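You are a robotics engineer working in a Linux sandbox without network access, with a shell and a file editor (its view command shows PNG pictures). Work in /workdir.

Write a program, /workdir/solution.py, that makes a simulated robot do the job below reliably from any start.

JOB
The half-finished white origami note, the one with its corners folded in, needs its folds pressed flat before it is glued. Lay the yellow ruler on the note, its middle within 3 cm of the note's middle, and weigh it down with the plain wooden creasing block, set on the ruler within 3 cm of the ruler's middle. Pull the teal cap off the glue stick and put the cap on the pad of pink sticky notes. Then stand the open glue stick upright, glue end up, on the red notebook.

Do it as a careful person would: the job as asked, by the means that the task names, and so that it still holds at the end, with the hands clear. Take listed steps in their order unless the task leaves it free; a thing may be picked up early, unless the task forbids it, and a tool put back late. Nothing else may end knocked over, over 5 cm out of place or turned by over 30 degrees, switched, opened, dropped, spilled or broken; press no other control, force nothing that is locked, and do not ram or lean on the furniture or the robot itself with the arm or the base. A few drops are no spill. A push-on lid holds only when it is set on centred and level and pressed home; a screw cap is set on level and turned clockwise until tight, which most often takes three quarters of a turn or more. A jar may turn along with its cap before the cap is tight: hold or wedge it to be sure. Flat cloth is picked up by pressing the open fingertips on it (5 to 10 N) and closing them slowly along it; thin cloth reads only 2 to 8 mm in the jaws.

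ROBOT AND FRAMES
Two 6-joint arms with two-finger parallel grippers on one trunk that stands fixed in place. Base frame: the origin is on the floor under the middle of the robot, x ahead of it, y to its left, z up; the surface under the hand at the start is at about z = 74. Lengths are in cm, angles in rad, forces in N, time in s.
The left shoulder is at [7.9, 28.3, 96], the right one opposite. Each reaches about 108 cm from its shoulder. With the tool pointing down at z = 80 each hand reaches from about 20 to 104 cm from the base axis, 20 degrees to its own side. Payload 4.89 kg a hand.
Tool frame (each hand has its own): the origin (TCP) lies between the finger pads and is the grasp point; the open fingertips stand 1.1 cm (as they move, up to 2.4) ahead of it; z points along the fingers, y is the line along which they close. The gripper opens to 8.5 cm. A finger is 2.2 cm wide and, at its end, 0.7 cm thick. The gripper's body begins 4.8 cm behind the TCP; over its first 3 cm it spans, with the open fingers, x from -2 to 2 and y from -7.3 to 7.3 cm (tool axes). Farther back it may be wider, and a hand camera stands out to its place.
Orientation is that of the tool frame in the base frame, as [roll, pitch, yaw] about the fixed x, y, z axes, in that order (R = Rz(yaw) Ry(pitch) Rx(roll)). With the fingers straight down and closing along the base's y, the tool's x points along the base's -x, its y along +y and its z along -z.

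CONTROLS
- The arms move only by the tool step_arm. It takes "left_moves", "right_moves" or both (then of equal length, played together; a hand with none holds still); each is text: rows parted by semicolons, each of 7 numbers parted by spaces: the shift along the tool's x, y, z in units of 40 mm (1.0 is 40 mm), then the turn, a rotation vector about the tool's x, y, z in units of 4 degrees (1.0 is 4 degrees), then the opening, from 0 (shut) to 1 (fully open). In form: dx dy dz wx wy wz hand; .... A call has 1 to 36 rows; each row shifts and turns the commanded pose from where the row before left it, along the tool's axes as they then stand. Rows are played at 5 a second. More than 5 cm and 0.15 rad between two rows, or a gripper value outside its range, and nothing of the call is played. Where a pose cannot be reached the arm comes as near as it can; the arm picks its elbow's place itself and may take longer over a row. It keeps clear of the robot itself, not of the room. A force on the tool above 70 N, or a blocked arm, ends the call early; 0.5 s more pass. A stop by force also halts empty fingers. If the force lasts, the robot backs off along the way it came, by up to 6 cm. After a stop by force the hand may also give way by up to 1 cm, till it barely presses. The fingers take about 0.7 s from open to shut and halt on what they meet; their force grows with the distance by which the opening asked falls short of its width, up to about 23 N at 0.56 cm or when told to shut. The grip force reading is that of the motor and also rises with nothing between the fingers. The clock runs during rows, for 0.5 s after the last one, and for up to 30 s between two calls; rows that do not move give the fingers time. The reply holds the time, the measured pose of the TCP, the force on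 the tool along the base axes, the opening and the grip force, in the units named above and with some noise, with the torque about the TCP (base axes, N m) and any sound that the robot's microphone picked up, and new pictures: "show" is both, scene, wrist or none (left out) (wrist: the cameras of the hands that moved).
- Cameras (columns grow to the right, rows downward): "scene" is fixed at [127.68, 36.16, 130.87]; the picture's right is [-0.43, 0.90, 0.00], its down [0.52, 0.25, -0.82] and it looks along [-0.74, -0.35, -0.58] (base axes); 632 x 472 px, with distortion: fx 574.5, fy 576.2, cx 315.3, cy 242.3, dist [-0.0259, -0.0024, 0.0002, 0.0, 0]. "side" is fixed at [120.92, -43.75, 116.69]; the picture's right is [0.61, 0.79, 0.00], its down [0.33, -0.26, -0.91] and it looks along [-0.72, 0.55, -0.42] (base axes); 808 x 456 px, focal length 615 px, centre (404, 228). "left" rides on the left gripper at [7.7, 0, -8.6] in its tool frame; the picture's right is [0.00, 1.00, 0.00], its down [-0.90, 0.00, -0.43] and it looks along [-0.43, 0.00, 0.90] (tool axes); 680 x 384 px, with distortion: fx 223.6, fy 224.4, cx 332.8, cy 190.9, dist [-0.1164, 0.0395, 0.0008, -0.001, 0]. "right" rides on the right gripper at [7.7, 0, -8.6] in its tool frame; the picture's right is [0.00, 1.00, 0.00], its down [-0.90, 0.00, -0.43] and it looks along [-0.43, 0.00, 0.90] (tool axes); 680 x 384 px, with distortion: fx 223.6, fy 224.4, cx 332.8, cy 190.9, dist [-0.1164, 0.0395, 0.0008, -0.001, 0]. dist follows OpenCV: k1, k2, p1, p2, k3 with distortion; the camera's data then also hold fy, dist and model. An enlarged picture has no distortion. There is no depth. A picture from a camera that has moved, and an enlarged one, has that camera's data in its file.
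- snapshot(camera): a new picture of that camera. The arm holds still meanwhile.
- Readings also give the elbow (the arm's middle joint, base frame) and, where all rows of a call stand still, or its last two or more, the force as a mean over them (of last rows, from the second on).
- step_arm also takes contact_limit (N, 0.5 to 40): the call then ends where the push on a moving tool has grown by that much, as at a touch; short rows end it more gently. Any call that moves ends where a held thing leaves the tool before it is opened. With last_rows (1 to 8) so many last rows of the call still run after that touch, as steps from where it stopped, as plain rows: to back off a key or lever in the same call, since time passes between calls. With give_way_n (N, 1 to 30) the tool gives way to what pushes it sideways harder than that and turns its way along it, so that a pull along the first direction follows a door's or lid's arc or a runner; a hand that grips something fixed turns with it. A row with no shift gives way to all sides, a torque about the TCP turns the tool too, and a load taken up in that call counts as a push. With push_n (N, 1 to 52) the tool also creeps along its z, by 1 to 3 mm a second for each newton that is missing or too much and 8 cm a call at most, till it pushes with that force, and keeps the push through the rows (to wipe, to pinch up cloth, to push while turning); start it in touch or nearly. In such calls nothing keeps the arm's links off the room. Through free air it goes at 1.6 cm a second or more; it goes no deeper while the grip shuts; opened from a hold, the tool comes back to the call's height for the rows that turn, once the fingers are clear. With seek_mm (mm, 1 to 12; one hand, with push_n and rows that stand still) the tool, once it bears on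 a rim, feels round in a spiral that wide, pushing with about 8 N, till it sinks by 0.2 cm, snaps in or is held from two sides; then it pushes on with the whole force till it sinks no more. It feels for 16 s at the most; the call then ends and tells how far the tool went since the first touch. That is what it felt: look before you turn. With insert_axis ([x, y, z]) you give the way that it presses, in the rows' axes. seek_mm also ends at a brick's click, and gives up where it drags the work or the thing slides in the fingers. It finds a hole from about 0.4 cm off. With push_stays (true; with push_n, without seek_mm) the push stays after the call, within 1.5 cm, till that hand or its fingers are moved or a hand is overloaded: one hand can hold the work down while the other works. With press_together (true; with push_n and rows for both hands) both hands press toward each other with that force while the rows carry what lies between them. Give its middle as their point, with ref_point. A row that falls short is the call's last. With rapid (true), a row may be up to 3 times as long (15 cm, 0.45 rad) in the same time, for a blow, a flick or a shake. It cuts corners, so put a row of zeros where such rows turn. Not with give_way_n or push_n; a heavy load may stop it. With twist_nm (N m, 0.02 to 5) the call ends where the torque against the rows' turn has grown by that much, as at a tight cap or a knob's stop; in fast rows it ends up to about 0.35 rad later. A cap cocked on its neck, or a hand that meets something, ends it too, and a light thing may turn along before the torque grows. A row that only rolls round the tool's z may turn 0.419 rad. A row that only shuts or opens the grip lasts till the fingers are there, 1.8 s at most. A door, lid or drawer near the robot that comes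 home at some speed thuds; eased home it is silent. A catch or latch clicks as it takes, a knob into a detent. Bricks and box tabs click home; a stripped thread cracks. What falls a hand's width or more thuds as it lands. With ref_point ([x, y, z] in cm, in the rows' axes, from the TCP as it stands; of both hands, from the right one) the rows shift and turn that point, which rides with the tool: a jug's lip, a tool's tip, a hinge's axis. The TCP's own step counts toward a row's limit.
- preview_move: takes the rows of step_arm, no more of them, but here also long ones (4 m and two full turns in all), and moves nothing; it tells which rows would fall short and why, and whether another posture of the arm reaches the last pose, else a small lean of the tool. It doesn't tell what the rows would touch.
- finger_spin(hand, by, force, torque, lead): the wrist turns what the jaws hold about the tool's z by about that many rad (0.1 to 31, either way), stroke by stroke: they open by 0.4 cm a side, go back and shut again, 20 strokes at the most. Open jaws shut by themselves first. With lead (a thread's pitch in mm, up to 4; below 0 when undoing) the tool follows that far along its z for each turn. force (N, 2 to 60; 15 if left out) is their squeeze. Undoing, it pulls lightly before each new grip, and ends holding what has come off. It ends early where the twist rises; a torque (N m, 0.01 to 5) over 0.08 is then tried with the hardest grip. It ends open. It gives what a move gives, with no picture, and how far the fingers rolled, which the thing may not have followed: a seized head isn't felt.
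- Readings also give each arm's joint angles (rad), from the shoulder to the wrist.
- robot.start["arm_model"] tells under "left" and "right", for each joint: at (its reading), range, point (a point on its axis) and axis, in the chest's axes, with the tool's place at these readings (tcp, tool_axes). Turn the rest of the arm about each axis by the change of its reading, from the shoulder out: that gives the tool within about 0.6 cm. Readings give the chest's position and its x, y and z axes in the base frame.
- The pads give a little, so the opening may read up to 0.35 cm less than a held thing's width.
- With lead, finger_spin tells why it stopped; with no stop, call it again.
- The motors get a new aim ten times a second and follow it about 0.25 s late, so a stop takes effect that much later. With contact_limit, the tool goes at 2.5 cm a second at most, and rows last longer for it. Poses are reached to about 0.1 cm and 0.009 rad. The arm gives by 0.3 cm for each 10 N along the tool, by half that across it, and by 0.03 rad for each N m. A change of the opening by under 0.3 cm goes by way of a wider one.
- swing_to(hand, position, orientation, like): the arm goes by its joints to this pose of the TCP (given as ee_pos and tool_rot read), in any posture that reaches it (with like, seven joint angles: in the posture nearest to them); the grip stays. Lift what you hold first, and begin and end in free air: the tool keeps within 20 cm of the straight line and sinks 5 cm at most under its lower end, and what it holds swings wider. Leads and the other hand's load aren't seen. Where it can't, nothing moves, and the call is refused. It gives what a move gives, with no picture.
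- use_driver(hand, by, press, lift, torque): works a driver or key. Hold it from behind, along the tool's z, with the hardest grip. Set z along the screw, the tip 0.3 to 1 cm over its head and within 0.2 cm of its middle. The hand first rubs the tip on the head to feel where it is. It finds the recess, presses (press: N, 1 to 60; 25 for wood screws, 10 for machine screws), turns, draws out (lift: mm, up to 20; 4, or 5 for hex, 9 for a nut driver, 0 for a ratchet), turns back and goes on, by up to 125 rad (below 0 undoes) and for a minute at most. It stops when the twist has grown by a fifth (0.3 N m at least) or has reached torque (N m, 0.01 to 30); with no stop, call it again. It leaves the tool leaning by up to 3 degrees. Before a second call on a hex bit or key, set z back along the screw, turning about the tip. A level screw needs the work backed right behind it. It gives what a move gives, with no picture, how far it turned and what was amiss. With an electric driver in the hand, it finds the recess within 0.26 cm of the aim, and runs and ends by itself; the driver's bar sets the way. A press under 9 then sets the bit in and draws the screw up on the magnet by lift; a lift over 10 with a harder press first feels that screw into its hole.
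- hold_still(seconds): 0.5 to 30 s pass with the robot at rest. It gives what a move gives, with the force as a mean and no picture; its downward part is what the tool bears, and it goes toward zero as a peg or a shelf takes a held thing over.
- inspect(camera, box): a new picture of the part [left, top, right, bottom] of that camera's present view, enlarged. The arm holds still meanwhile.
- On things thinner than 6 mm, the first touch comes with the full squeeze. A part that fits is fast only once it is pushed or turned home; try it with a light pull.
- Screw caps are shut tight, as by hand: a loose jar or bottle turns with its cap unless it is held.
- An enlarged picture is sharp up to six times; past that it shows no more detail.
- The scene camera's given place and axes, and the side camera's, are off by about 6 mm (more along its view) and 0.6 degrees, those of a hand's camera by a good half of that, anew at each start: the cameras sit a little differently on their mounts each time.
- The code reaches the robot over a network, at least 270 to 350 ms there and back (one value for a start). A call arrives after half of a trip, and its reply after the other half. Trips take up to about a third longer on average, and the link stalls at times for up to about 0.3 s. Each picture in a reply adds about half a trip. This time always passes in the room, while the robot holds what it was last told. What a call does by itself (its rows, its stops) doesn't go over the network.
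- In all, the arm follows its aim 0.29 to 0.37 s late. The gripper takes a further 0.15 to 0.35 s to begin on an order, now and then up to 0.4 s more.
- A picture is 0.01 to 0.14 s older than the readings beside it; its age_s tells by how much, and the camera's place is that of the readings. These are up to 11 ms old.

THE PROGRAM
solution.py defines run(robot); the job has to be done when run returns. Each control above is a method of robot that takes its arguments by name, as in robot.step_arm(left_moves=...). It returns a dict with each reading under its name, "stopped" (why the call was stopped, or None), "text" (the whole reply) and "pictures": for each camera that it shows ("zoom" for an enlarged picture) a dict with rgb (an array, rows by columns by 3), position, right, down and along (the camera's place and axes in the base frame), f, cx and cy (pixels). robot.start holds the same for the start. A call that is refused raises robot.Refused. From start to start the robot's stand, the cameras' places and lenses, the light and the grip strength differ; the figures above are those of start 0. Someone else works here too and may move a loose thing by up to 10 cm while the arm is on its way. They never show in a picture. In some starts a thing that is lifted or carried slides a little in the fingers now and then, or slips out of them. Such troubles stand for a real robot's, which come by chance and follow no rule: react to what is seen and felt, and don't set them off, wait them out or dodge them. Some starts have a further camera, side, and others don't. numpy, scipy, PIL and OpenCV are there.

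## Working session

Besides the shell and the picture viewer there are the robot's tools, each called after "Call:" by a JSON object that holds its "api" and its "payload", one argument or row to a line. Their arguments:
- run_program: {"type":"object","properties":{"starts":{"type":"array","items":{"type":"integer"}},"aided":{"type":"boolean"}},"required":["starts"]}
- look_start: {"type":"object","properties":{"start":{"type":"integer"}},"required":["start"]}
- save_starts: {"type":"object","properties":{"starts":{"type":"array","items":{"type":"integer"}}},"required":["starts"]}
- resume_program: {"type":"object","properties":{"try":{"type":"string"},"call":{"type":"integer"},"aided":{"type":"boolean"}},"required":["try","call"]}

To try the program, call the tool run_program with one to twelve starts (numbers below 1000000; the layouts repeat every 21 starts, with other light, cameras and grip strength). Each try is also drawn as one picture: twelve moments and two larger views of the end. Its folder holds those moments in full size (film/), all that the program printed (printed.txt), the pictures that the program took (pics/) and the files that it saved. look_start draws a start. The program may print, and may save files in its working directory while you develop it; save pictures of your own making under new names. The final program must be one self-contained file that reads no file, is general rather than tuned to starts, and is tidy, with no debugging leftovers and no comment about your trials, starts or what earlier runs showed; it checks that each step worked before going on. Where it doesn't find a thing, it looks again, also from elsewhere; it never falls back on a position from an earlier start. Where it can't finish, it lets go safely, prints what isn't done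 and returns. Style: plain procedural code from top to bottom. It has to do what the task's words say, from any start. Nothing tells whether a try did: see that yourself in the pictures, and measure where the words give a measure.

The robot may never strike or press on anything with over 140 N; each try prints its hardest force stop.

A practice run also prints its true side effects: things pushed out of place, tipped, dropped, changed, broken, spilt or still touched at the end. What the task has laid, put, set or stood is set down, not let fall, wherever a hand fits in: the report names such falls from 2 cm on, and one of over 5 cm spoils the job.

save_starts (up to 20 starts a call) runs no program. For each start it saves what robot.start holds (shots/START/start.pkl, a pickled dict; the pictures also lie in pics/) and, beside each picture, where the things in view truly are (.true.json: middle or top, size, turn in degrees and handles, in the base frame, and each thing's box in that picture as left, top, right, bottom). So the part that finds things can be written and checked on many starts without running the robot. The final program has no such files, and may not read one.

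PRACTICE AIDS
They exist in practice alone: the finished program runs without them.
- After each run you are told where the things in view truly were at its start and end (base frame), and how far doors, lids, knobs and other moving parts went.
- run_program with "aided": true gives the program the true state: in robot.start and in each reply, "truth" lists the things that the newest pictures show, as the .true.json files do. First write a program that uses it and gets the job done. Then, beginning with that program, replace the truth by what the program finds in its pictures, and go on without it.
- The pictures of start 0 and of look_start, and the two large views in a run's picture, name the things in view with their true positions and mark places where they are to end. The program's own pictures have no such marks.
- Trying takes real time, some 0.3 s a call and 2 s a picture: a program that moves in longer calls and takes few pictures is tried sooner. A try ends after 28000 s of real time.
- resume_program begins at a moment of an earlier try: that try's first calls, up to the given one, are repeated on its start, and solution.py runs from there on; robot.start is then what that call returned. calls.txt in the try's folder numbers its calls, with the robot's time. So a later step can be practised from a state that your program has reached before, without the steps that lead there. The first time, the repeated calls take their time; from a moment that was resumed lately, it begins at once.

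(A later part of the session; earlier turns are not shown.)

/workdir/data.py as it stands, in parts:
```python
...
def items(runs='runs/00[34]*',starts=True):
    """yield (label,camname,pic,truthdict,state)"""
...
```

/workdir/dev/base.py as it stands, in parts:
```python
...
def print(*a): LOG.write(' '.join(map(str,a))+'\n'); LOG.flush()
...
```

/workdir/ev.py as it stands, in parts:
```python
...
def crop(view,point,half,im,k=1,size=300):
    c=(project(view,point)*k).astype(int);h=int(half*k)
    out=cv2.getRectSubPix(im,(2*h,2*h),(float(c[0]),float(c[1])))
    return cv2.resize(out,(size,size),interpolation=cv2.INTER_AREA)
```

View /workdir/runs/040_start84/film.png

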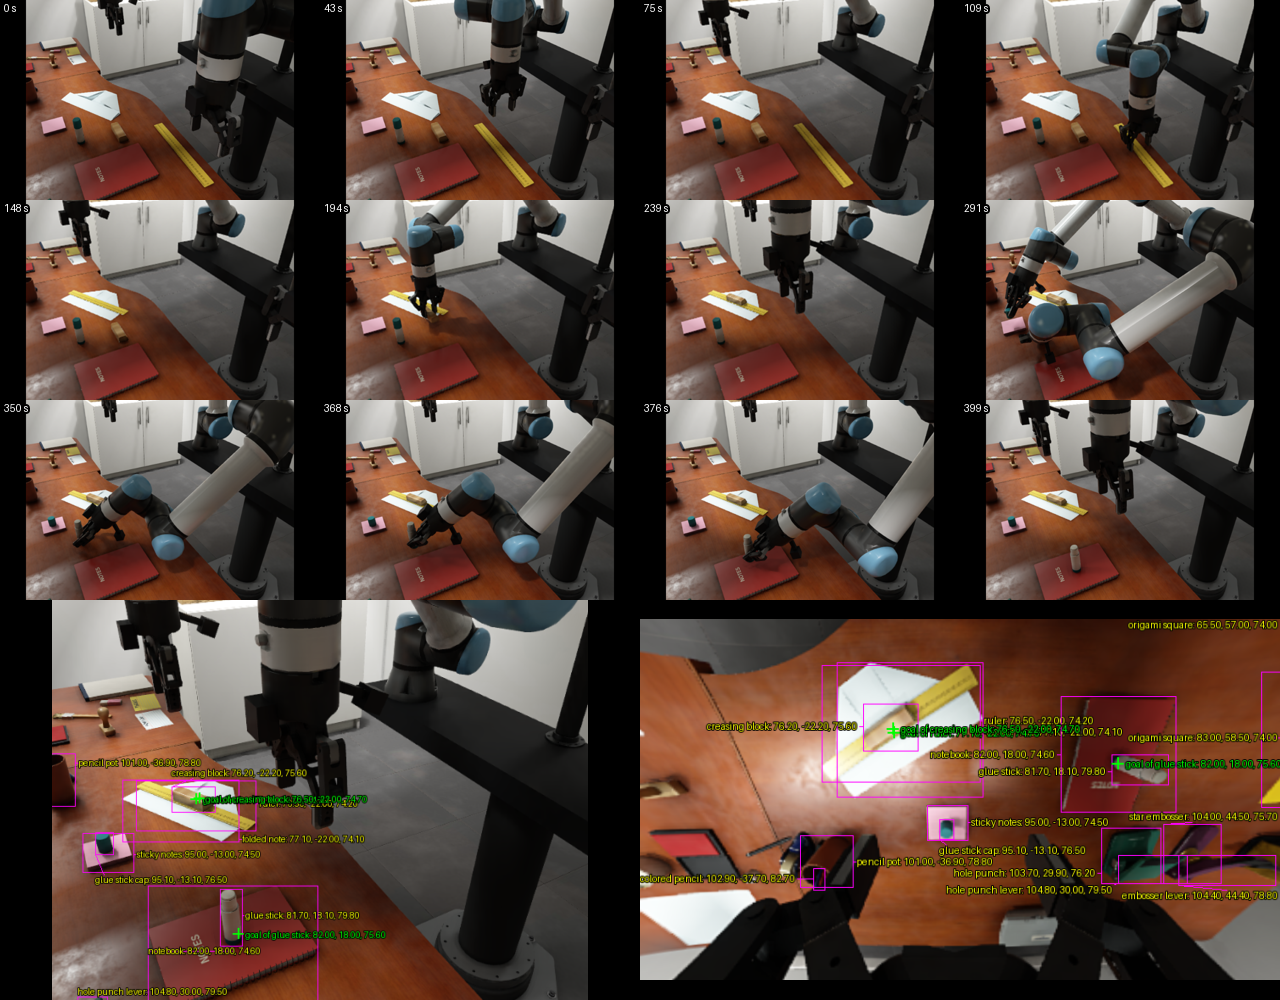

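View /workdir/runs/040_start82/film.png

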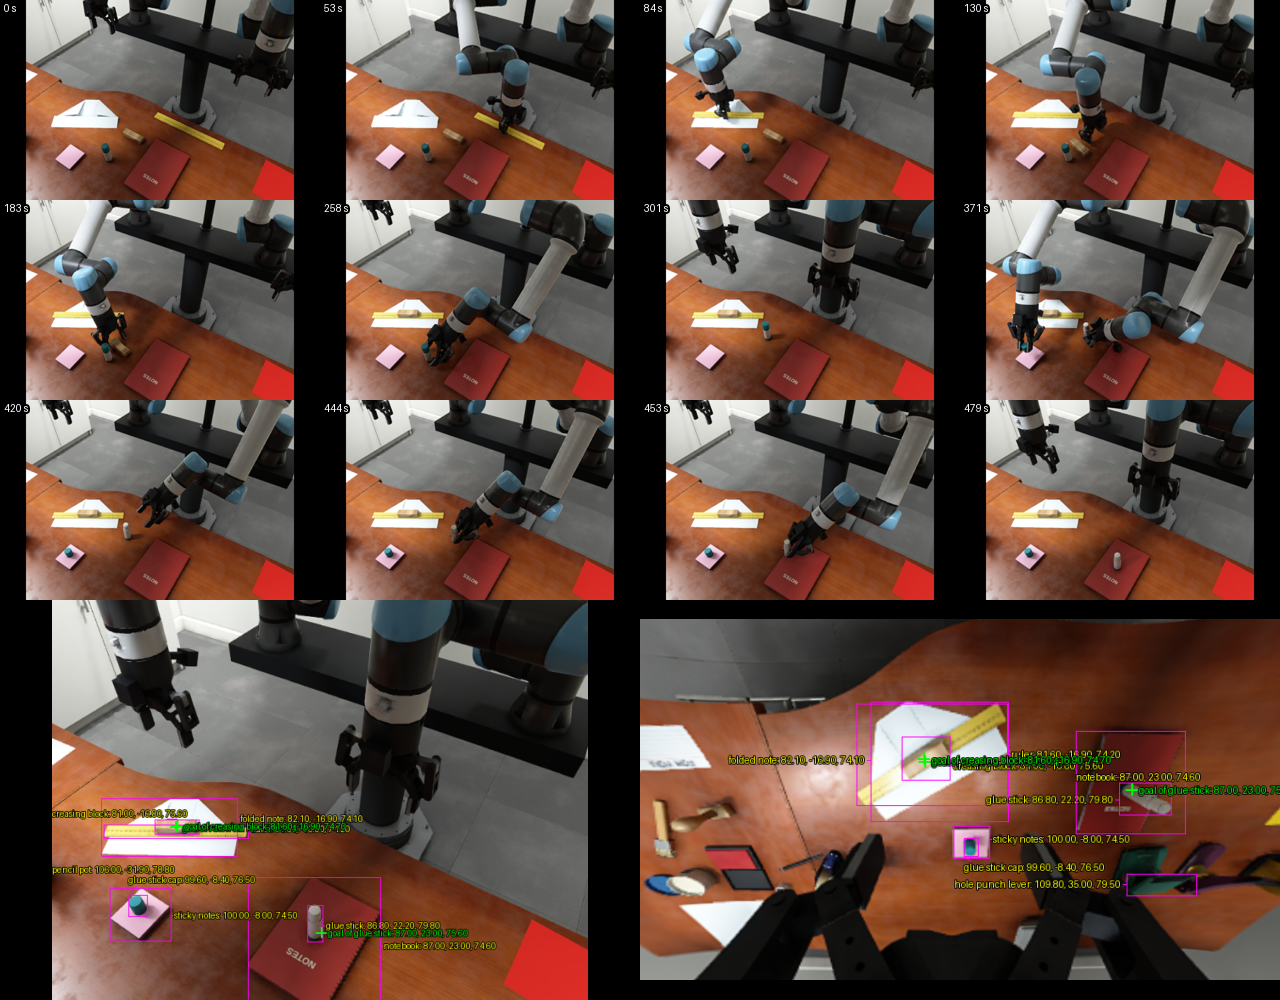

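Call:
{"api": "run_program", "payload": {
  "starts": [55,59,68,70,71,74],
  "aided": false
}}

```text
start 55: the program ran to its end; ended at 462 s after 174 calls; force stops 0; side effects: none; picture: runs/041_start55/film.png
truly, at the start (base frame, cm): ruler middle [65.5, 18.9, 74.1], turned -90.0 degrees; folded note middle [82.1, -22.0, 74.4]; creasing block middle [80.0, 2.0, 75.2], turned -90.0 degrees; glue stick middle [93.0, 0.0, 78.5], turned -90.0 degrees; notebook middle [87.0, 18.0, 74.6], turned -90.0 degrees; origami square middle [70.5, 57.0, 74.0]; origami square middle [88.0, 58.5, 74.0]; glue stick cap middle [93.0, 0.0, 82.2], turned -90.0 degrees
truly, at the end (base frame, cm): ruler middle [81.5, -22.1, 74.2], turned -60.0 degrees; folded note middle [82.1, -22.0, 74.1]; creasing block middle [81.1, -22.6, 75.6], turned -59.0 degrees; glue stick middle [86.7, 17.8, 79.8], turned -120.0 degrees; notebook middle [87.0, 18.0, 74.6], turned -90.0 degrees; glue stick cap middle [100.3, -13.3, 76.5], turned 170.0 degrees; sticky notes middle [100.0, -13.0, 74.5], turned -90.0 degrees; pencil middle [107.9, -36.1, 82.7], turned -89.0 degrees; origami square middle [70.5, 57.0, 74.0]; hole punch lever middle [109.8, 30.0, 79.5], turned to -0.0 degrees (shut 0.0, open 27.0); colored pencil middle [107.9, -37.7, 82.7], turned -91.0 degrees; pencil pot middle [106.0, -36.9, 78.8], turned -90.0 degrees; hole punch middle [108.7, 29.9, 76.2], turned -84.0 degrees; origami square middle [88.0, 58.5, 74.0]
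truly, parts that move: hole punch lever turns from 0 (shut) to 27 (open) degrees: -0 at the start, -0 to -0 on the way, -0 at the end; embosser lever turns from 0 (shut) to 18 (open) degrees: -0 at the start, -0 to -0 on the way, -0 at the end; crayon case lid turns from 0 (shut) to 115 (open) degrees: -0 at the start, -0 to -0 on the way, -0 at the end; pencil sharpener crank turns from 0 (shut) to 360 (open) degrees: 0 at the start, 0 to 0 on the way, 0 at the end
Trouble: the ruler slipped from the fingers
All done.

start 59: the program ran to its end; ended at 1502 s after 585 calls; force stops 0; side effects: glue stick tipped; glue stick was let fall 3 cm into its place; picture: runs/041_start59/film.png
truly, at the start (base frame, cm): ruler middle [65.5, 18.9, 74.1], turned -90.0 degrees; folded note middle [82.1, -22.0, 74.4]; creasing block middle [80.0, 2.0, 75.2], turned -90.0 degrees; glue stick middle [93.0, 0.0, 78.5], turned -90.0 degrees; notebook middle [87.0, 18.0, 74.6], turned -90.0 degrees; glue stick cap middle [93.0, 0.0, 82.2], turned -90.0 degrees; sticky notes middle [100.0, -13.0, 74.5], turned -90.0 degrees
truly, at the end (base frame, cm): ruler middle [81.5, -21.7, 74.2], turned -59.0 degrees; folded note middle [82.1, -22.1, 74.1]; creasing block middle [81.3, -21.9, 75.6], turned -58.0 degrees; glue stick middle [88.1, -3.9, 75.3], turned -175.0 degrees; notebook middle [87.0, 18.0, 74.6], turned -90.0 degrees; glue stick cap middle [99.7, -13.1, 76.5], turned -123.0 degrees; sticky notes middle [100.0, -13.0, 74.5], turned -90.0 degrees; pencil middle [107.9, -36.1, 82.7], turned -89.0 degrees; origami square middle [70.5, 57.0, 74.0]; hole punch lever middle [109.8, 30.0, 79.5], turned to -0.0 degrees (shut 0.0, open 27.0);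 colored pencil middle [107.9, -37.7, 82.7], turned -91.0 degrees; pencil pot middle [106.0, -36.9, 78.8], turned -90.0 degrees; hole punch middle [108.7, 29.9, 76.2], turned -84.0 degrees
truly, parts that move: hole punch lever turns from 0 (shut) to 27 (open) degrees: -0 at the start, -0 to -0 on the way, -0 at the end; crayon case lid turns from 0 (shut) to 115 (open) degrees: -0 at the start, -0 to -0 on the way, -0 at the end; embosser lever turns from 0 (shut) to 18 (open) degrees: -0 at the start, -0 to -0 on the way, -0 at the end
Trouble: the fingers missed the ruler
Trouble: the ruler slipped from the fingers
Trouble: the right hand can't get to [87. -6. 95.]
Trouble: the right hand can't get to [ 80. -12. 102.]
Trouble: the open stick is out of reach
Trouble: the right hand can't get to [90. -2. 95.]
Trouble: the open stick is out of reach
Trouble: the left hand can't get to [87. -6. 89.]
Trouble: the open stick is out of reach
Trouble: the cap slipped from the fingers
Trouble: the open stick is out of reach
Trouble: the open stick is out of reach
Not done: the open stick is not on the notebook

start 68: the program ran to its end; ended at 470 s after 174 calls; force stops 0; side effects: none; picture: runs/041_start68/film.png
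truly, at the start (base frame, cm): ruler middle [65.5, 23.9, 74.1], turned -90.0 degrees; folded note middle [82.1, -17.0, 74.4]; creasing block middle [80.0, 7.0, 75.2], turned -90.0 degrees; glue stick middle [93.0, 5.0, 78.5], turned -90.0 degrees; notebook middle [87.0, 23.0, 74.6], turned -90.0 degrees; origami square middle [70.5, 62.0, 74.0]
truly, at the end (base frame, cm): ruler middle [81.5, -16.9, 74.2], turned -59.0 degrees; folded note middle [82.1, -17.0, 74.1]; creasing block middle [80.9, -17.0, 75.6], turned -58.0 degrees; glue stick middle [86.7, 23.0, 79.8], turned -136.0 degrees; notebook middle [87.0, 23.0, 74.6], turned -90.0 degrees; glue stick cap middle [99.9, -8.4, 76.5], turned 156.0 degrees; sticky notes middle [100.0, -8.0, 74.5], turned -90.0 degrees; pencil middle [107.9, -31.1, 82.7], turned -89.0 degrees; colored pencil middle [107.9, -31.9, 82.6], turned -90.0 degrees; colored pencil middle [107.9, -32.7, 82.7], turned -91.0 degrees; pencil pot middle [106.0, -31.9, 78.8], turned -90.0 degrees; hole punch lever middle [109.8, 35.0, 79.5], turned to -0.0 degrees (shut 0.0, open 27.0)
truly, parts that move: hole punch lever turns from 0 (shut) to 27 (open) degrees: -0 at the start, -0 to -0 on the way, -0 at the end; crayon case lid turns from 0 (shut) to 115 (open) degrees: -0 at the start, -0 to -0 on the way, -0 at the end; embosser lever turns from 0 (shut) to 18 (open) degrees: -0 at the start, -0 to -0 on the way, -0 at the end; pencil sharpener crank turns from 0 (shut) to 360 (open) degrees: 0 at the start, 0 to 0 on the way, 0 at the end
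Trouble: the fingers missed the block
All done.

start 70: the program ran to its end; ended at 691 s after 256 calls; force stops 0; side effects: none; picture: runs/041_start70/film.png
truly, at the start (base frame, cm): ruler middle [65.5, 18.9, 74.1], turned -90.0 degrees; folded note middle [82.1, -22.0, 74.4]; creasing block middle [80.0, 2.0, 75.2], turned -90.0 degrees; glue stick middle [93.0, 0.0, 78.5], turned -90.0 degrees; notebook middle [87.0, 18.0, 74.6], turned -90.0 degrees
truly, at the end (base frame, cm): ruler middle [81.8, -22.4, 74.2], turned -60.0 degrees; folded note middle [82.0, -22.0, 74.1]; creasing block middle [81.1, -22.2, 75.6], turned -59.0 degrees; glue stick middle [86.7, 17.6, 79.8], turned -136.0 degrees; notebook middle [87.0, 18.0, 74.6], turned -90.0 degrees; glue stick cap middle [99.6, -13.0, 76.5], turned 156.0 degrees; sticky notes middle [100.0, -13.0, 74.5], turned -90.0 degrees; pencil middle [107.9, -36.1, 82.7], turned -89.0 degrees; origami square middle [70.5, 57.0, 74.0]; colored pencil middle [107.9, -36.9, 82.6], turned -90.0 degrees; hole punch lever middle [109.8, 30.0, 79.5], turned to -0.0 degrees (shut 0.0, open 27.0); colored pencil middle [107.9, -37.7, 82.7], turned -91.0 degrees; pencil pot middle [106.0, -36.9, 78.8], turned -90.0 degrees; hole punch middle [108.7, 29.9, 76.2], turned -84.0 degrees
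truly, parts that move: hole punch lever turns from 0 (shut) to 27 (open) degrees: -0 at the start, -0 to -0 on the way, -0 at the end; crayon case lid turns from 0 (shut) to 115 (open) degrees: -0 at the start, -0 to -0 on the way, -0 at the end; embosser lever turns from 0 (shut) to 18 (open) degrees: -0 at the start, -0 to -0 on the way, -0 at the end; pencil sharpener crank turns from 0 (shut) to 360 (open) degrees: 0 at the start, 0 to 0 on the way, 0 at the end
Trouble: the ruler slipped from the fingers
Trouble: the ruler slipped from the fingers
Trouble: the ruler slipped from the fingers
Trouble: the ruler slipped from the fingers
Trouble: the block slipped from the fingers
All done.

start 71: the program ran to its end; ended at 425 s after 158 calls; force stops 0; side effects: none; picture: runs/041_start71/film.png
truly, at the start (base frame, cm): ruler middle [65.5, 23.9, 74.1], turned -90.0 degrees; folded note middle [82.1, -17.0, 74.4]; creasing block middle [80.0, 7.0, 75.2], turned -90.0 degrees; glue stick middle [93.0, 5.0, 78.5], turned -90.0 degrees; notebook middle [87.0, 23.0, 74.6], turned -90.0 degrees; origami square middle [70.5, 62.0, 74.0]
truly, at the end (base frame, cm): ruler middle [81.7, -17.1, 74.2], turned -59.0 degrees; folded note middle [82.1, -17.0, 74.1]; creasing block middle [81.2, -17.3, 75.6], turned -60.0 degrees; glue stick middle [87.1, 22.5, 79.8], turned -119.0 degrees; notebook middle [87.0, 23.0, 74.6], turned -90.0 degrees; glue stick cap middle [99.7, -8.4, 76.5], turned 167.0 degrees; sticky notes middle [100.0, -8.0, 74.5], turned -90.0 degrees; pencil middle [107.9, -31.1, 82.7], turned -89.0 degrees; colored pencil middle [107.9, -31.9, 82.6], turned -90.0 degrees; colored pencil middle [107.9, -32.7,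 82.7], turned -91.0 degrees; pencil pot middle [106.0, -31.9, 78.8], turned -90.0 degrees; hole punch lever middle [109.8, 35.0, 79.5], turned to -0.0 degrees (shut 0.0, open 27.0)
truly, parts that move: hole punch lever turns from 0 (shut) to 27 (open) degrees: -0 at the start, -0 to -0 on the way, -0 at the end; crayon case lid turns from 0 (shut) to 115 (open) degrees: -0 at the start, -0 to -0 on the way, -0 at the end; embosser lever turns from 0 (shut) to 18 (open) degrees: -0 at the start, -0 to -0 on the way, -0 at the end; pencil sharpener crank turns from 0 (shut) to 360 (open) degrees: 0 at the start, 0 to 0 on the way, 0 at the end
All done.

start 74: the program ran to its end; ended at 415 s after 156 calls; force stops 0; side effects: none; picture: runs/041_start74/film.png
truly, at the start (base frame, cm): ruler middle [65.5, 23.9, 74.1], turned -90.0 degrees; folded note middle [82.1, -17.0, 74.4]; creasing block middle [80.0, 7.0, 75.2], turned -90.0 degrees; glue stick middle [93.0, 5.0, 78.5], turned -90.0 degrees; notebook middle [87.0, 23.0, 74.6], turned -90.0 degrees; origami square middle [70.5, 62.0, 74.0]; glue stick cap middle [93.0, 5.0, 82.2], turned -90.0 degrees
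truly, at the end (base frame, cm): ruler middle [81.6, -17.1, 74.2], turned -60.0 degrees; folded note middle [82.1, -17.0, 74.1]; creasing block middle [81.1, -17.5, 75.6], turned -60.0 degrees; glue stick middle [87.2, 22.3, 79.8], turned -119.0 degrees; notebook middle [87.0, 23.0, 74.6], turned -90.0 degrees; glue stick cap middle [99.4, -8.2, 76.5], turned 170.0 degrees; sticky notes middle [100.0, -8.0, 74.5], turned -90.0 degrees; pencil middle [107.9, -31.1, 82.7], turned -89.0 degrees; colored pencil middle [107.9, -32.7, 82.7], turned -91.0 degrees; pencil pot middle [106.0, -31.9, 78.8], turned -90.0 degrees; hole punch lever middle [109.8, 35.0, 79.5], turned to -0.0 degrees (shut 0.0, open 27.0)
truly, parts that move: hole punch lever turns from 0 (shut) to 27 (open) degrees: -0 at the start, -0 to -0 on the way, -0 at the end; crayon case lid turns from 0 (shut) to 115 (open) degrees: -0 at the start, -0 to -0 on the way, -0 at the end; embosser lever turns from 0 (shut) to 18 (open) degrees: -0 at the start, -0 to -0 on the way, -0 at the end; pencil sharpener crank turns from 0 (shut) to 360 (open) degrees: 0 at the start, 0 to 0 on the way, 0 at the end
All done.
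```

View /workdir/runs/041_start59/film.png

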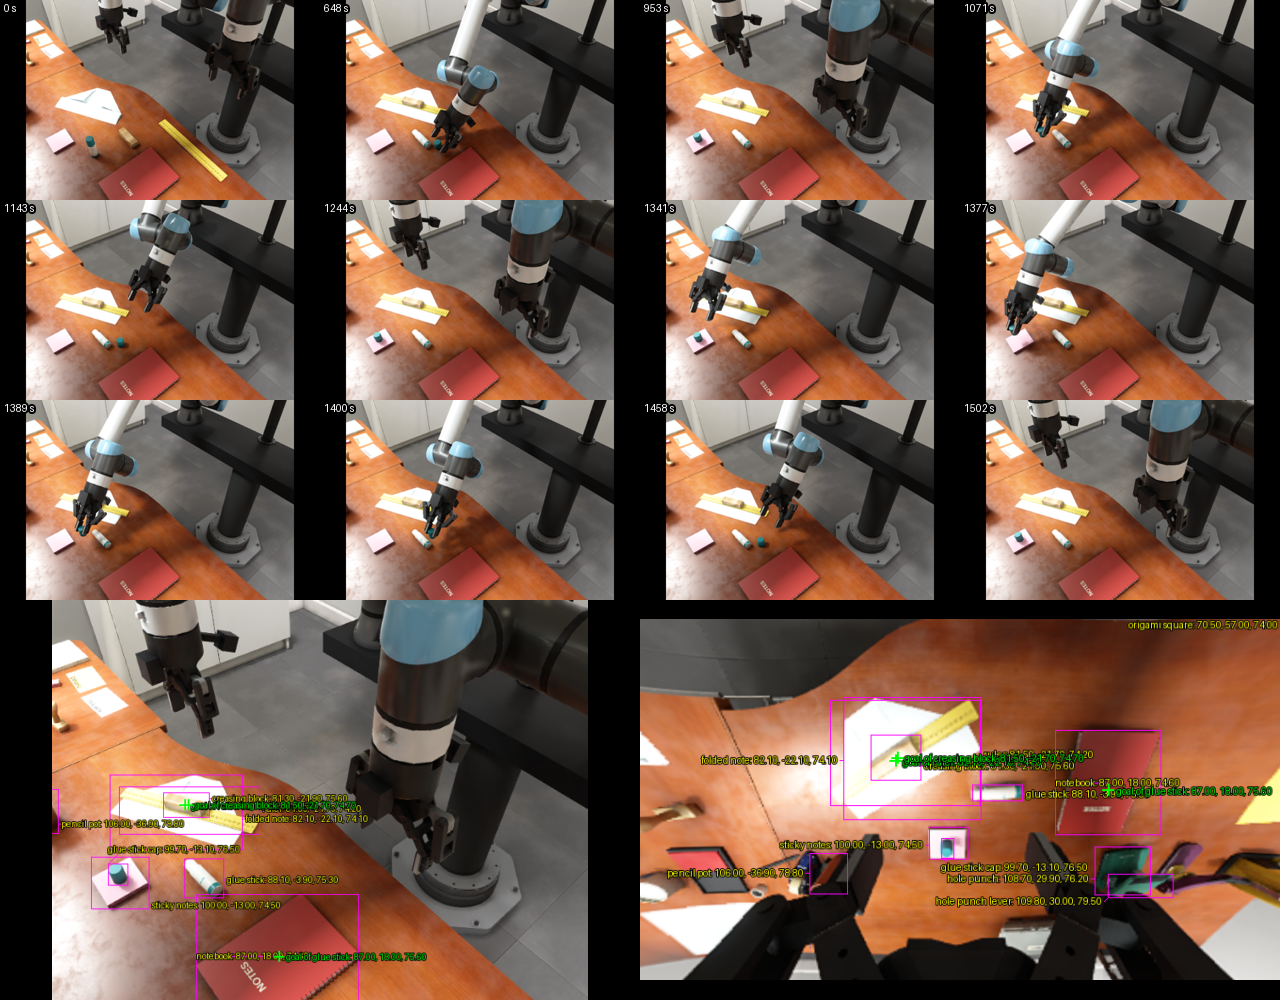

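```bash
cd /workdir; ls runs/041_start59/pics | grep png | tr '\n' ' ' | cut -c1-6000; cat runs/041_start59/pics/$(ls runs/041_start59/pics | grep json | sed -n 20p) | head -50 | tr -d '\n ' ; cat mont.py; cat sheet.py
```

```text
000_left.png 000_right.png 000_scene.png 000_side.png 003_left.png 003_right.png 003_scene.png 004_left.png 004_right.png 004_scene.png 011_right.png 011_scene.png 013_right.png 013_scene.png 020_right.png 020_scene.png 028_left.png 028_right.png 028_scene.png 035_right.png 035_scene.png 037_right.png 037_scene.png 043_right.png 043_scene.png 056_left.png 056_right.png 056_scene.png 063_right.png 063_scene.png 065_right.png 065_scene.png 070_right.png 070_scene.png 077_right.png 077_scene.png 086_left.png 086_right.png 086_scene.png 092_right.png 092_scene.png 094_right.png 094_scene.png 098_right.png 098_scene.png 112_right.png 112_scene.png 120_left.png 120_right.png 120_scene.png 126_left.png 126_scene.png 128_left.png 128_scene.png 131_left.png 131_scene.png 135_left.png 135_scene.png 137_left.png 137_scene.png 139_left.png 139_scene.png 148_left.png 148_right.png 148_scene.png 154_left.png 154_scene.png 156_left.png 156_scene.png 159_left.png 159_scene.png 174_right.png 174_scene.png 185_left.png 185_right.png 185_scene.png 190_right.png 190_scene.png 203_left.png 203_right.png 203_scene.png 208_left.png 208_scene.png 212_left.png 212_right.png 212_scene.png 217_right.png 217_scene.png 219_right.png 219_scene.png 225_right.png 225_scene.png 229_right.png 229_scene.png 231_right.png 231_scene.png 233_right.png 233_scene.png 235_right.png 235_scene.png 237_right.png 237_scene.png 239_right.png 239_scene.png 241_right.png 241_scene.png 243_right.png 243_scene.png 245_right.png 245_scene.png 253_left.png 253_right.png 253_scene.png 256_left.png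 256_right.png 256_scene.png 259_left.png 259_right.png 259_scene.png 264_right.png 264_scene.png 266_right.png 266_scene.png 270_right.png 270_scene.png 275_right.png 275_scene.png 282_left.png 282_right.png 282_scene.png 291_left.png 291_right.png 291_scene.png 296_left.png 296_scene.png 300_left.png 300_right.png 300_scene.png 305_right.png 305_scene.png 309_right.png 309_scene.png 313_right.png 313_scene.png 317_right.png 317_scene.png 321_right.png 321_scene.png 323_right.png 323_scene.png 325_right.png 325_scene.png 327_right.png 327_scene.png 329_right.png 329_scene.png 331_right.png 331_scene.png 333_right.png 333_scene.png 335_right.png 335_scene.png 337_right.png 337_scene.png 345_left.png 345_right.png 345_scene.png 348_left.png 348_right.png 348_scene.png 351_left.png 351_right.png 351_scene.png 356_right.png 356_scene.png 358_right.png 358_scene.png 362_right.png 362_scene.png 367_right.png 367_scene.png 374_left.png 374_right.png 374_scene.png 379_left.png 379_scene.png 391_left.png 391_right.png 391_scene.png 396_left.png 396_scene.png 400_left.png 400_right.png 400_scene.png 405_right.png 405_scene.png 409_right.png 409_scene.png 413_right.png 413_scene.png 415_right.png 415_scene.png 421_right.png 421_scene.png 425_right.png 425_scene.png 428_right.png 428_scene.png 432_right.png 432_scene.png 434_right.png 434_scene.png 436_right.png 436_scene.png 438_right.png 438_scene.png 440_right.png 440_scene.png 442_right.png 442_scene.png 444_right.png 444_scene.png 446_right.png 446_scene.png 448_right.png 448_scene.png 457_left.png 457_right.png 457_scene.png 460_left.png 460_right.png 460_scene.png 463_left.png 463_right.png 463_scene.png 468_right.png 468_scene.png 470_right.png 470_scene.png 474_right.png 474_scene.png 484_left.png 484_right.png 484_scene.png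 489_right.png 489_scene.png 491_right.png 491_scene.png 495_right.png 495_scene.png 501_right.png 501_scene.png 508_left.png 508_right.png 508_scene.png 512_left.png 512_right.png 512_scene.png 517_left.png 517_scene.png 521_left.png 521_scene.png 525_left.png 525_right.png 525_scene.png 530_right.png 530_scene.png 534_right.png 534_scene.png 538_right.png 538_scene.png 540_right.png 540_scene.png 545_right.png 545_scene.png 549_right.png 549_scene.png 553_right.png 553_scene.png 557_right.png 557_scene.png 559_right.png 559_scene.png 561_right.png 561_scene.png 563_right.png 563_scene.png 565_right.png 565_scene.png 567_right.png 567_scene.png 569_right.png 569_scene.png 571_right.png 571_scene.png 573_right.png 573_scene.png 581_left.png 581_right.png 581_scene.png 584_left.png 584_right.png 584_scene.png 587_left.png 587_right.png 587_scene.png 592_right.png 592_scene.png 594_right.png 594_scene.png 598_right.png 598_scene.png 604_right.png 604_scene.png 611_left.png 611_right.png 611_scene.png 
{"position":[65.67,26.27,99.9],"right":[1.0,0.0076,-0.005],"down":[0.009,-0.9055,0.4243],"along":[-0.0012,-0.4243,-0.9055],"f":223.6,"cx":332.8,"cy":190.9,"fy":224.4,"dist":[-0.1164,0.0395,0.0008,-0.001,0],"model":"radial","age_s":0.035}import sys,pickle,glob,cv2,numpy as np
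def mont(ims,cols,out,w=620):
    ims=[cv2.resize(i,(w,int(w*0.565)),interpolation=cv2.INTER_AREA) if i.shape[1]!=w else i for i in ims]
    while len(ims)%cols: ims.append(ims[0]*0)
    cv2.imwrite(out,np.vstack([np.hstack(ims[i:i+cols]) for i in range(0,len(ims),cols)]))
if __name__=='__main__':
    ims=[]
    for f in sorted(glob.glob(sys.argv[1]+'/r0*.pkl')):
        tag=f.split('/')[-1][5:-4]
        if tag not in sys.argv[2:]: continue
        for c,p in pickle.load(open(f,'rb'))['pictures'].items():
            if c!='scene':
                im=p['rgb'][...,::-1].copy();cv2.putText(im,tag+' '+c+str(im.shape[:2]),(5,20),0,.7,(0,255,0),2);ims.append(im)
    mont(ims,3,'v.png')
import sys,json
from PIL import Image, ImageDraw
d,cam=sys.argv[1],sys.argv[2]; ns=[int(n) for n in sys.argv[3:]]
w,h=(453,256) if cam!='scene' else (340,254); c=1360//w
W=Image.new('RGB',(c*w,h*((len(ns)+c-1)//c)))
for i,n in enumerate(ns):
    f='runs/%s/pics/%03d_%s'%(d,n,cam)
    b=Image.open(f+'.png').convert('RGB').resize((w,h)); j=json.load(open(f+'.json'))
    ImageDraw.Draw(b).text((5,5),'%d %s'%(n,j['position']),fill='cyan'); W.paste(b,((i%c)*w,(i//c)*h))
W.save(sys.argv[0][:-3]+'.png')
```

```bash
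cd /workdir; python3 sheet.py 041_start59 scene 131 139 148 159 174 185 190 203 208 212 217 225; cp sheet.png v.png; python3 sheet.py 041_start59 right 148 174 185 190 203 212; cp sheet.png v2.png; sed -n 150,205p runs/041_start59/calls.txt | tr '\n' ';' | sed 's/ s step_arm//g'
```

```text
150 413.7;151 416.3;152 418.9;153 421.3;154 423.8;155 426.0;156 430.4;157 431.9;158 434.5;159 435.7;160 445.2;161 447.2;162 451.4;163 452.8;164 453.9;165 456.2;166 458.2;167 459.4;168 460.5;169 461.7;170 463.5;171 464.7;172 465.9;173 467.0;174 468.4;175 471.5;176 474.4;177 475.6;178 488.1;179 489.8;180 492.9;181 494.5;182 495.7;183 500.0;184 503.1;185 506.9;186 508.9;187 520.1;188 521.9;189 525.0;190 526.3;191 527.5;192 530.0;193 531.2;194 533.8;195 535.8;196 537.4;197 538.6;198 543.2;199 544.3;200 549.0;201 550.7;202 557.4;203 558.5;204 560.2;205 561.4;
```

View /workdir/v.png

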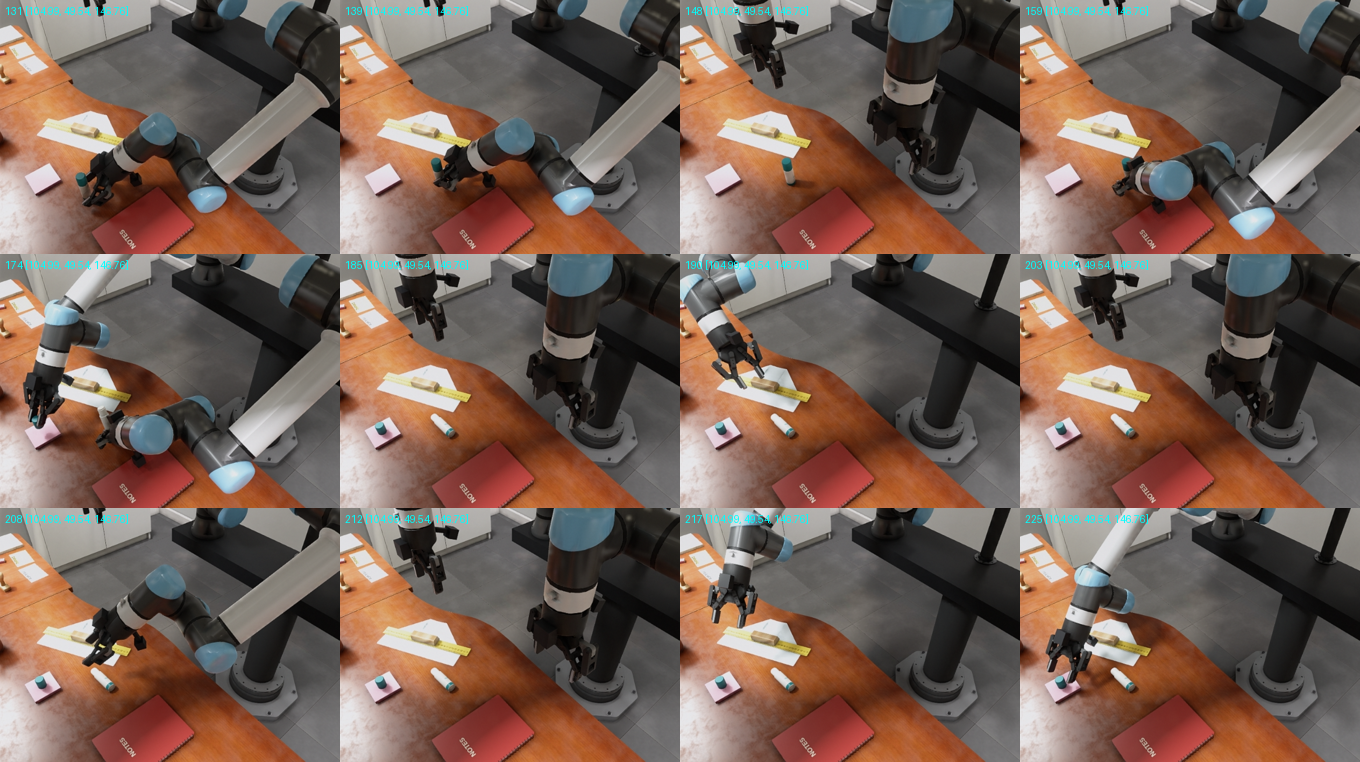

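View /workdir/v2.png

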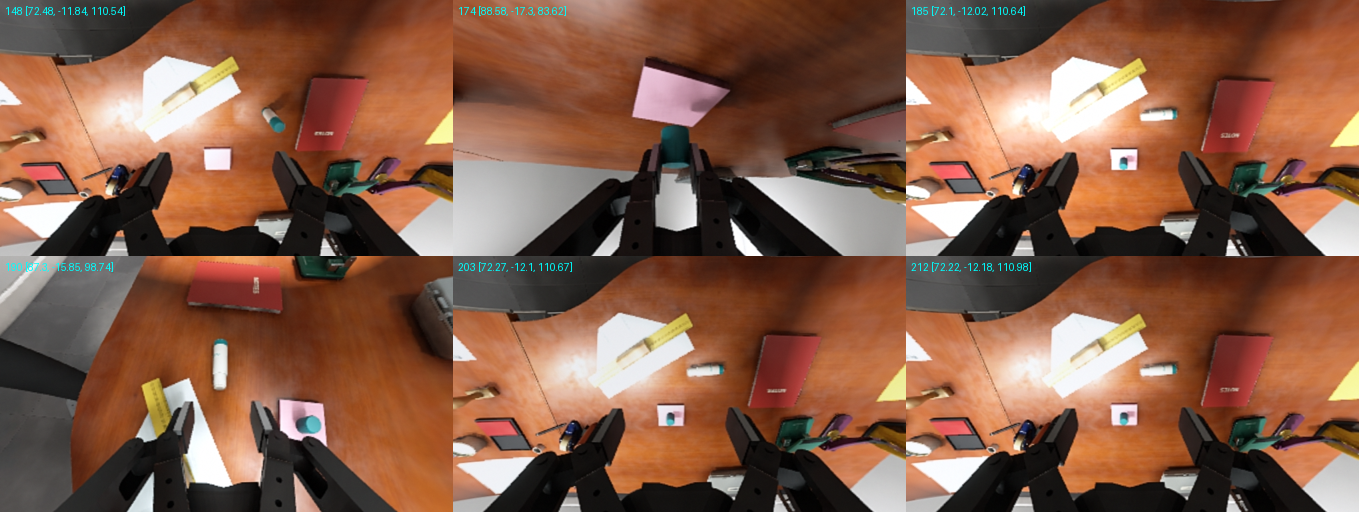

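```bash
cd /workdir; python3 - <<'E'
from PIL import Image
W=Image.new('RGB',(1200,600))
for i,n in enumerate((159,174)):
    W.paste(Image.open('runs/041_start59/pics/%03d_scene.png'%n).crop((140,250,290,400)).resize((600,600),Image.LANCZOS),(600*i,0))
W.save('v.png')
E
cat > solution.py <<'E'
import pickle
def run(robot):
    s = robot.start
    print({k: v for k, v in s.items() if "ee_pos" in k or "rot" in k or "force" in k or "width" in k or "torque" in k})
    r = robot.snapshot(camera="left")
    for t in r["truth"]:
        if "glue" in t["name"]: print(t)
    r = robot.snapshot(camera="side")
    print({k: v for k, v in r.items() if "ee_pos" in k or "rot" in k or "force" in k or "width" in k or "torque" in k})
E
```

```text
(no output)
```

View /workdir/v.png

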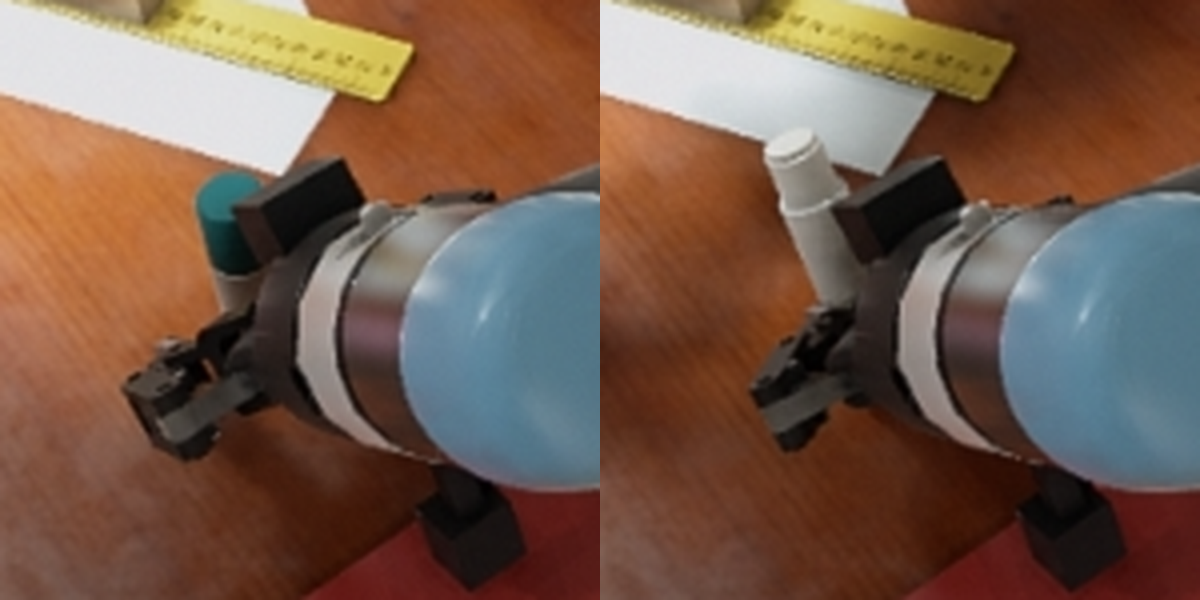

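Call:
{"api": "resume_program", "payload": {
  "try": "041_start59",
  "call": 165,
  "aided": true
}}

```text
start 59: the program ran to its end; ended at 457 s after 2 calls; force stops 0; side effects: glue stick tipped; glue stick was let fall 3 cm into its place; picture: runs/042_start59/film.png
truly, at the start (base frame, cm): ruler middle [65.5, 18.9, 74.1], turned -90.0 degrees; folded note middle [82.1, -22.0, 74.4]; creasing block middle [80.0, 2.0, 75.2], turned -90.0 degrees; glue stick middle [93.0, 0.0, 78.5], turned -90.0 degrees; notebook middle [87.0, 18.0, 74.6], turned -90.0 degrees; glue stick cap middle [93.0, 0.0, 82.2], turned -90.0 degrees; sticky notes middle [100.0, -13.0, 74.5], turned -90.0 degrees
truly, at the end (base frame, cm): ruler middle [81.5, -21.7, 74.2], turned -59.0 degrees; folded note middle [82.1, -22.1, 74.1]; creasing block middle [81.3, -21.9, 75.6], turned -58.0 degrees; glue stick middle [85.6, -4.1, 75.3], turned -175.0 degrees; notebook middle [87.0, 18.0, 74.6], turned -90.0 degrees; glue stick cap middle [100.0, -13.1, 76.5], turned 170.0 degrees; sticky notes middle [100.0, -13.0, 74.5], turned -90.0 degrees; origami square middle [70.5, 57.0, 74.0]; pencil middle [107.9, -36.1, 82.7], turned -89.0 degrees; colored pencil middle [107.9, -37.7, 82.7], turned -91.0 degrees; pencil pot middle [106.0, -36.9, 78.8], turned -90.0 degrees; origami square middle [88.0, 58.5, 74.0]; tape roll middle [107.8, -46.0, 78.3], turned -20.0 degrees; tape dispenser middle [108.2, -46.2, 76.8], turned -20.0 degrees
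truly, parts that move: hole punch lever turns from 0 (shut) to 27 (open) degrees: -0 at the start, -0 to -0 on the way, -0 at the end; embosser lever turns from 0 (shut) to 18 (open) degrees: -0 at the start, -0 to -0 on the way, -0 at the end
{'left_ee_pos': [59.82, 51.88, 102.15], 'left_tool_rot': [3.138, -0.002, -3.14], 'left_force': [-0.7, 0.1, 0.2], 'left_wrist_torque': [0.0, 0.0, 0.0], 'left_grip_width': 8.5, 'left_grasp_force': 0.0, 'right_ee_pos': [86.78, -14.95, 94.78], 'right_tool_rot': [3.14, -0.782, 1.69], 'right_force': [-0.1, 0.1, 0.3], 'right_wrist_torque': [0.03, -0.02, 0.0], 'right_grip_width': 4.94, 'right_grasp_force': 0.1}
{'name': 'glue stick', 'centre': [85.6, -4.1, 75.3], 'size': [2.5, 2.5, 9.0], 'yaw': -175.0, 'tilt': 90, 'foot_top_z': [73.5, 77.0]}
{'name': 'glue stick cap', 'centre': [100.0, -13.1, 76.5], 'size': [2.5, 2.5, 3.1], 'yaw': 170.0, 'tilt': 0, 'foot_top_z': [75.0, 78.1]}
{}
```

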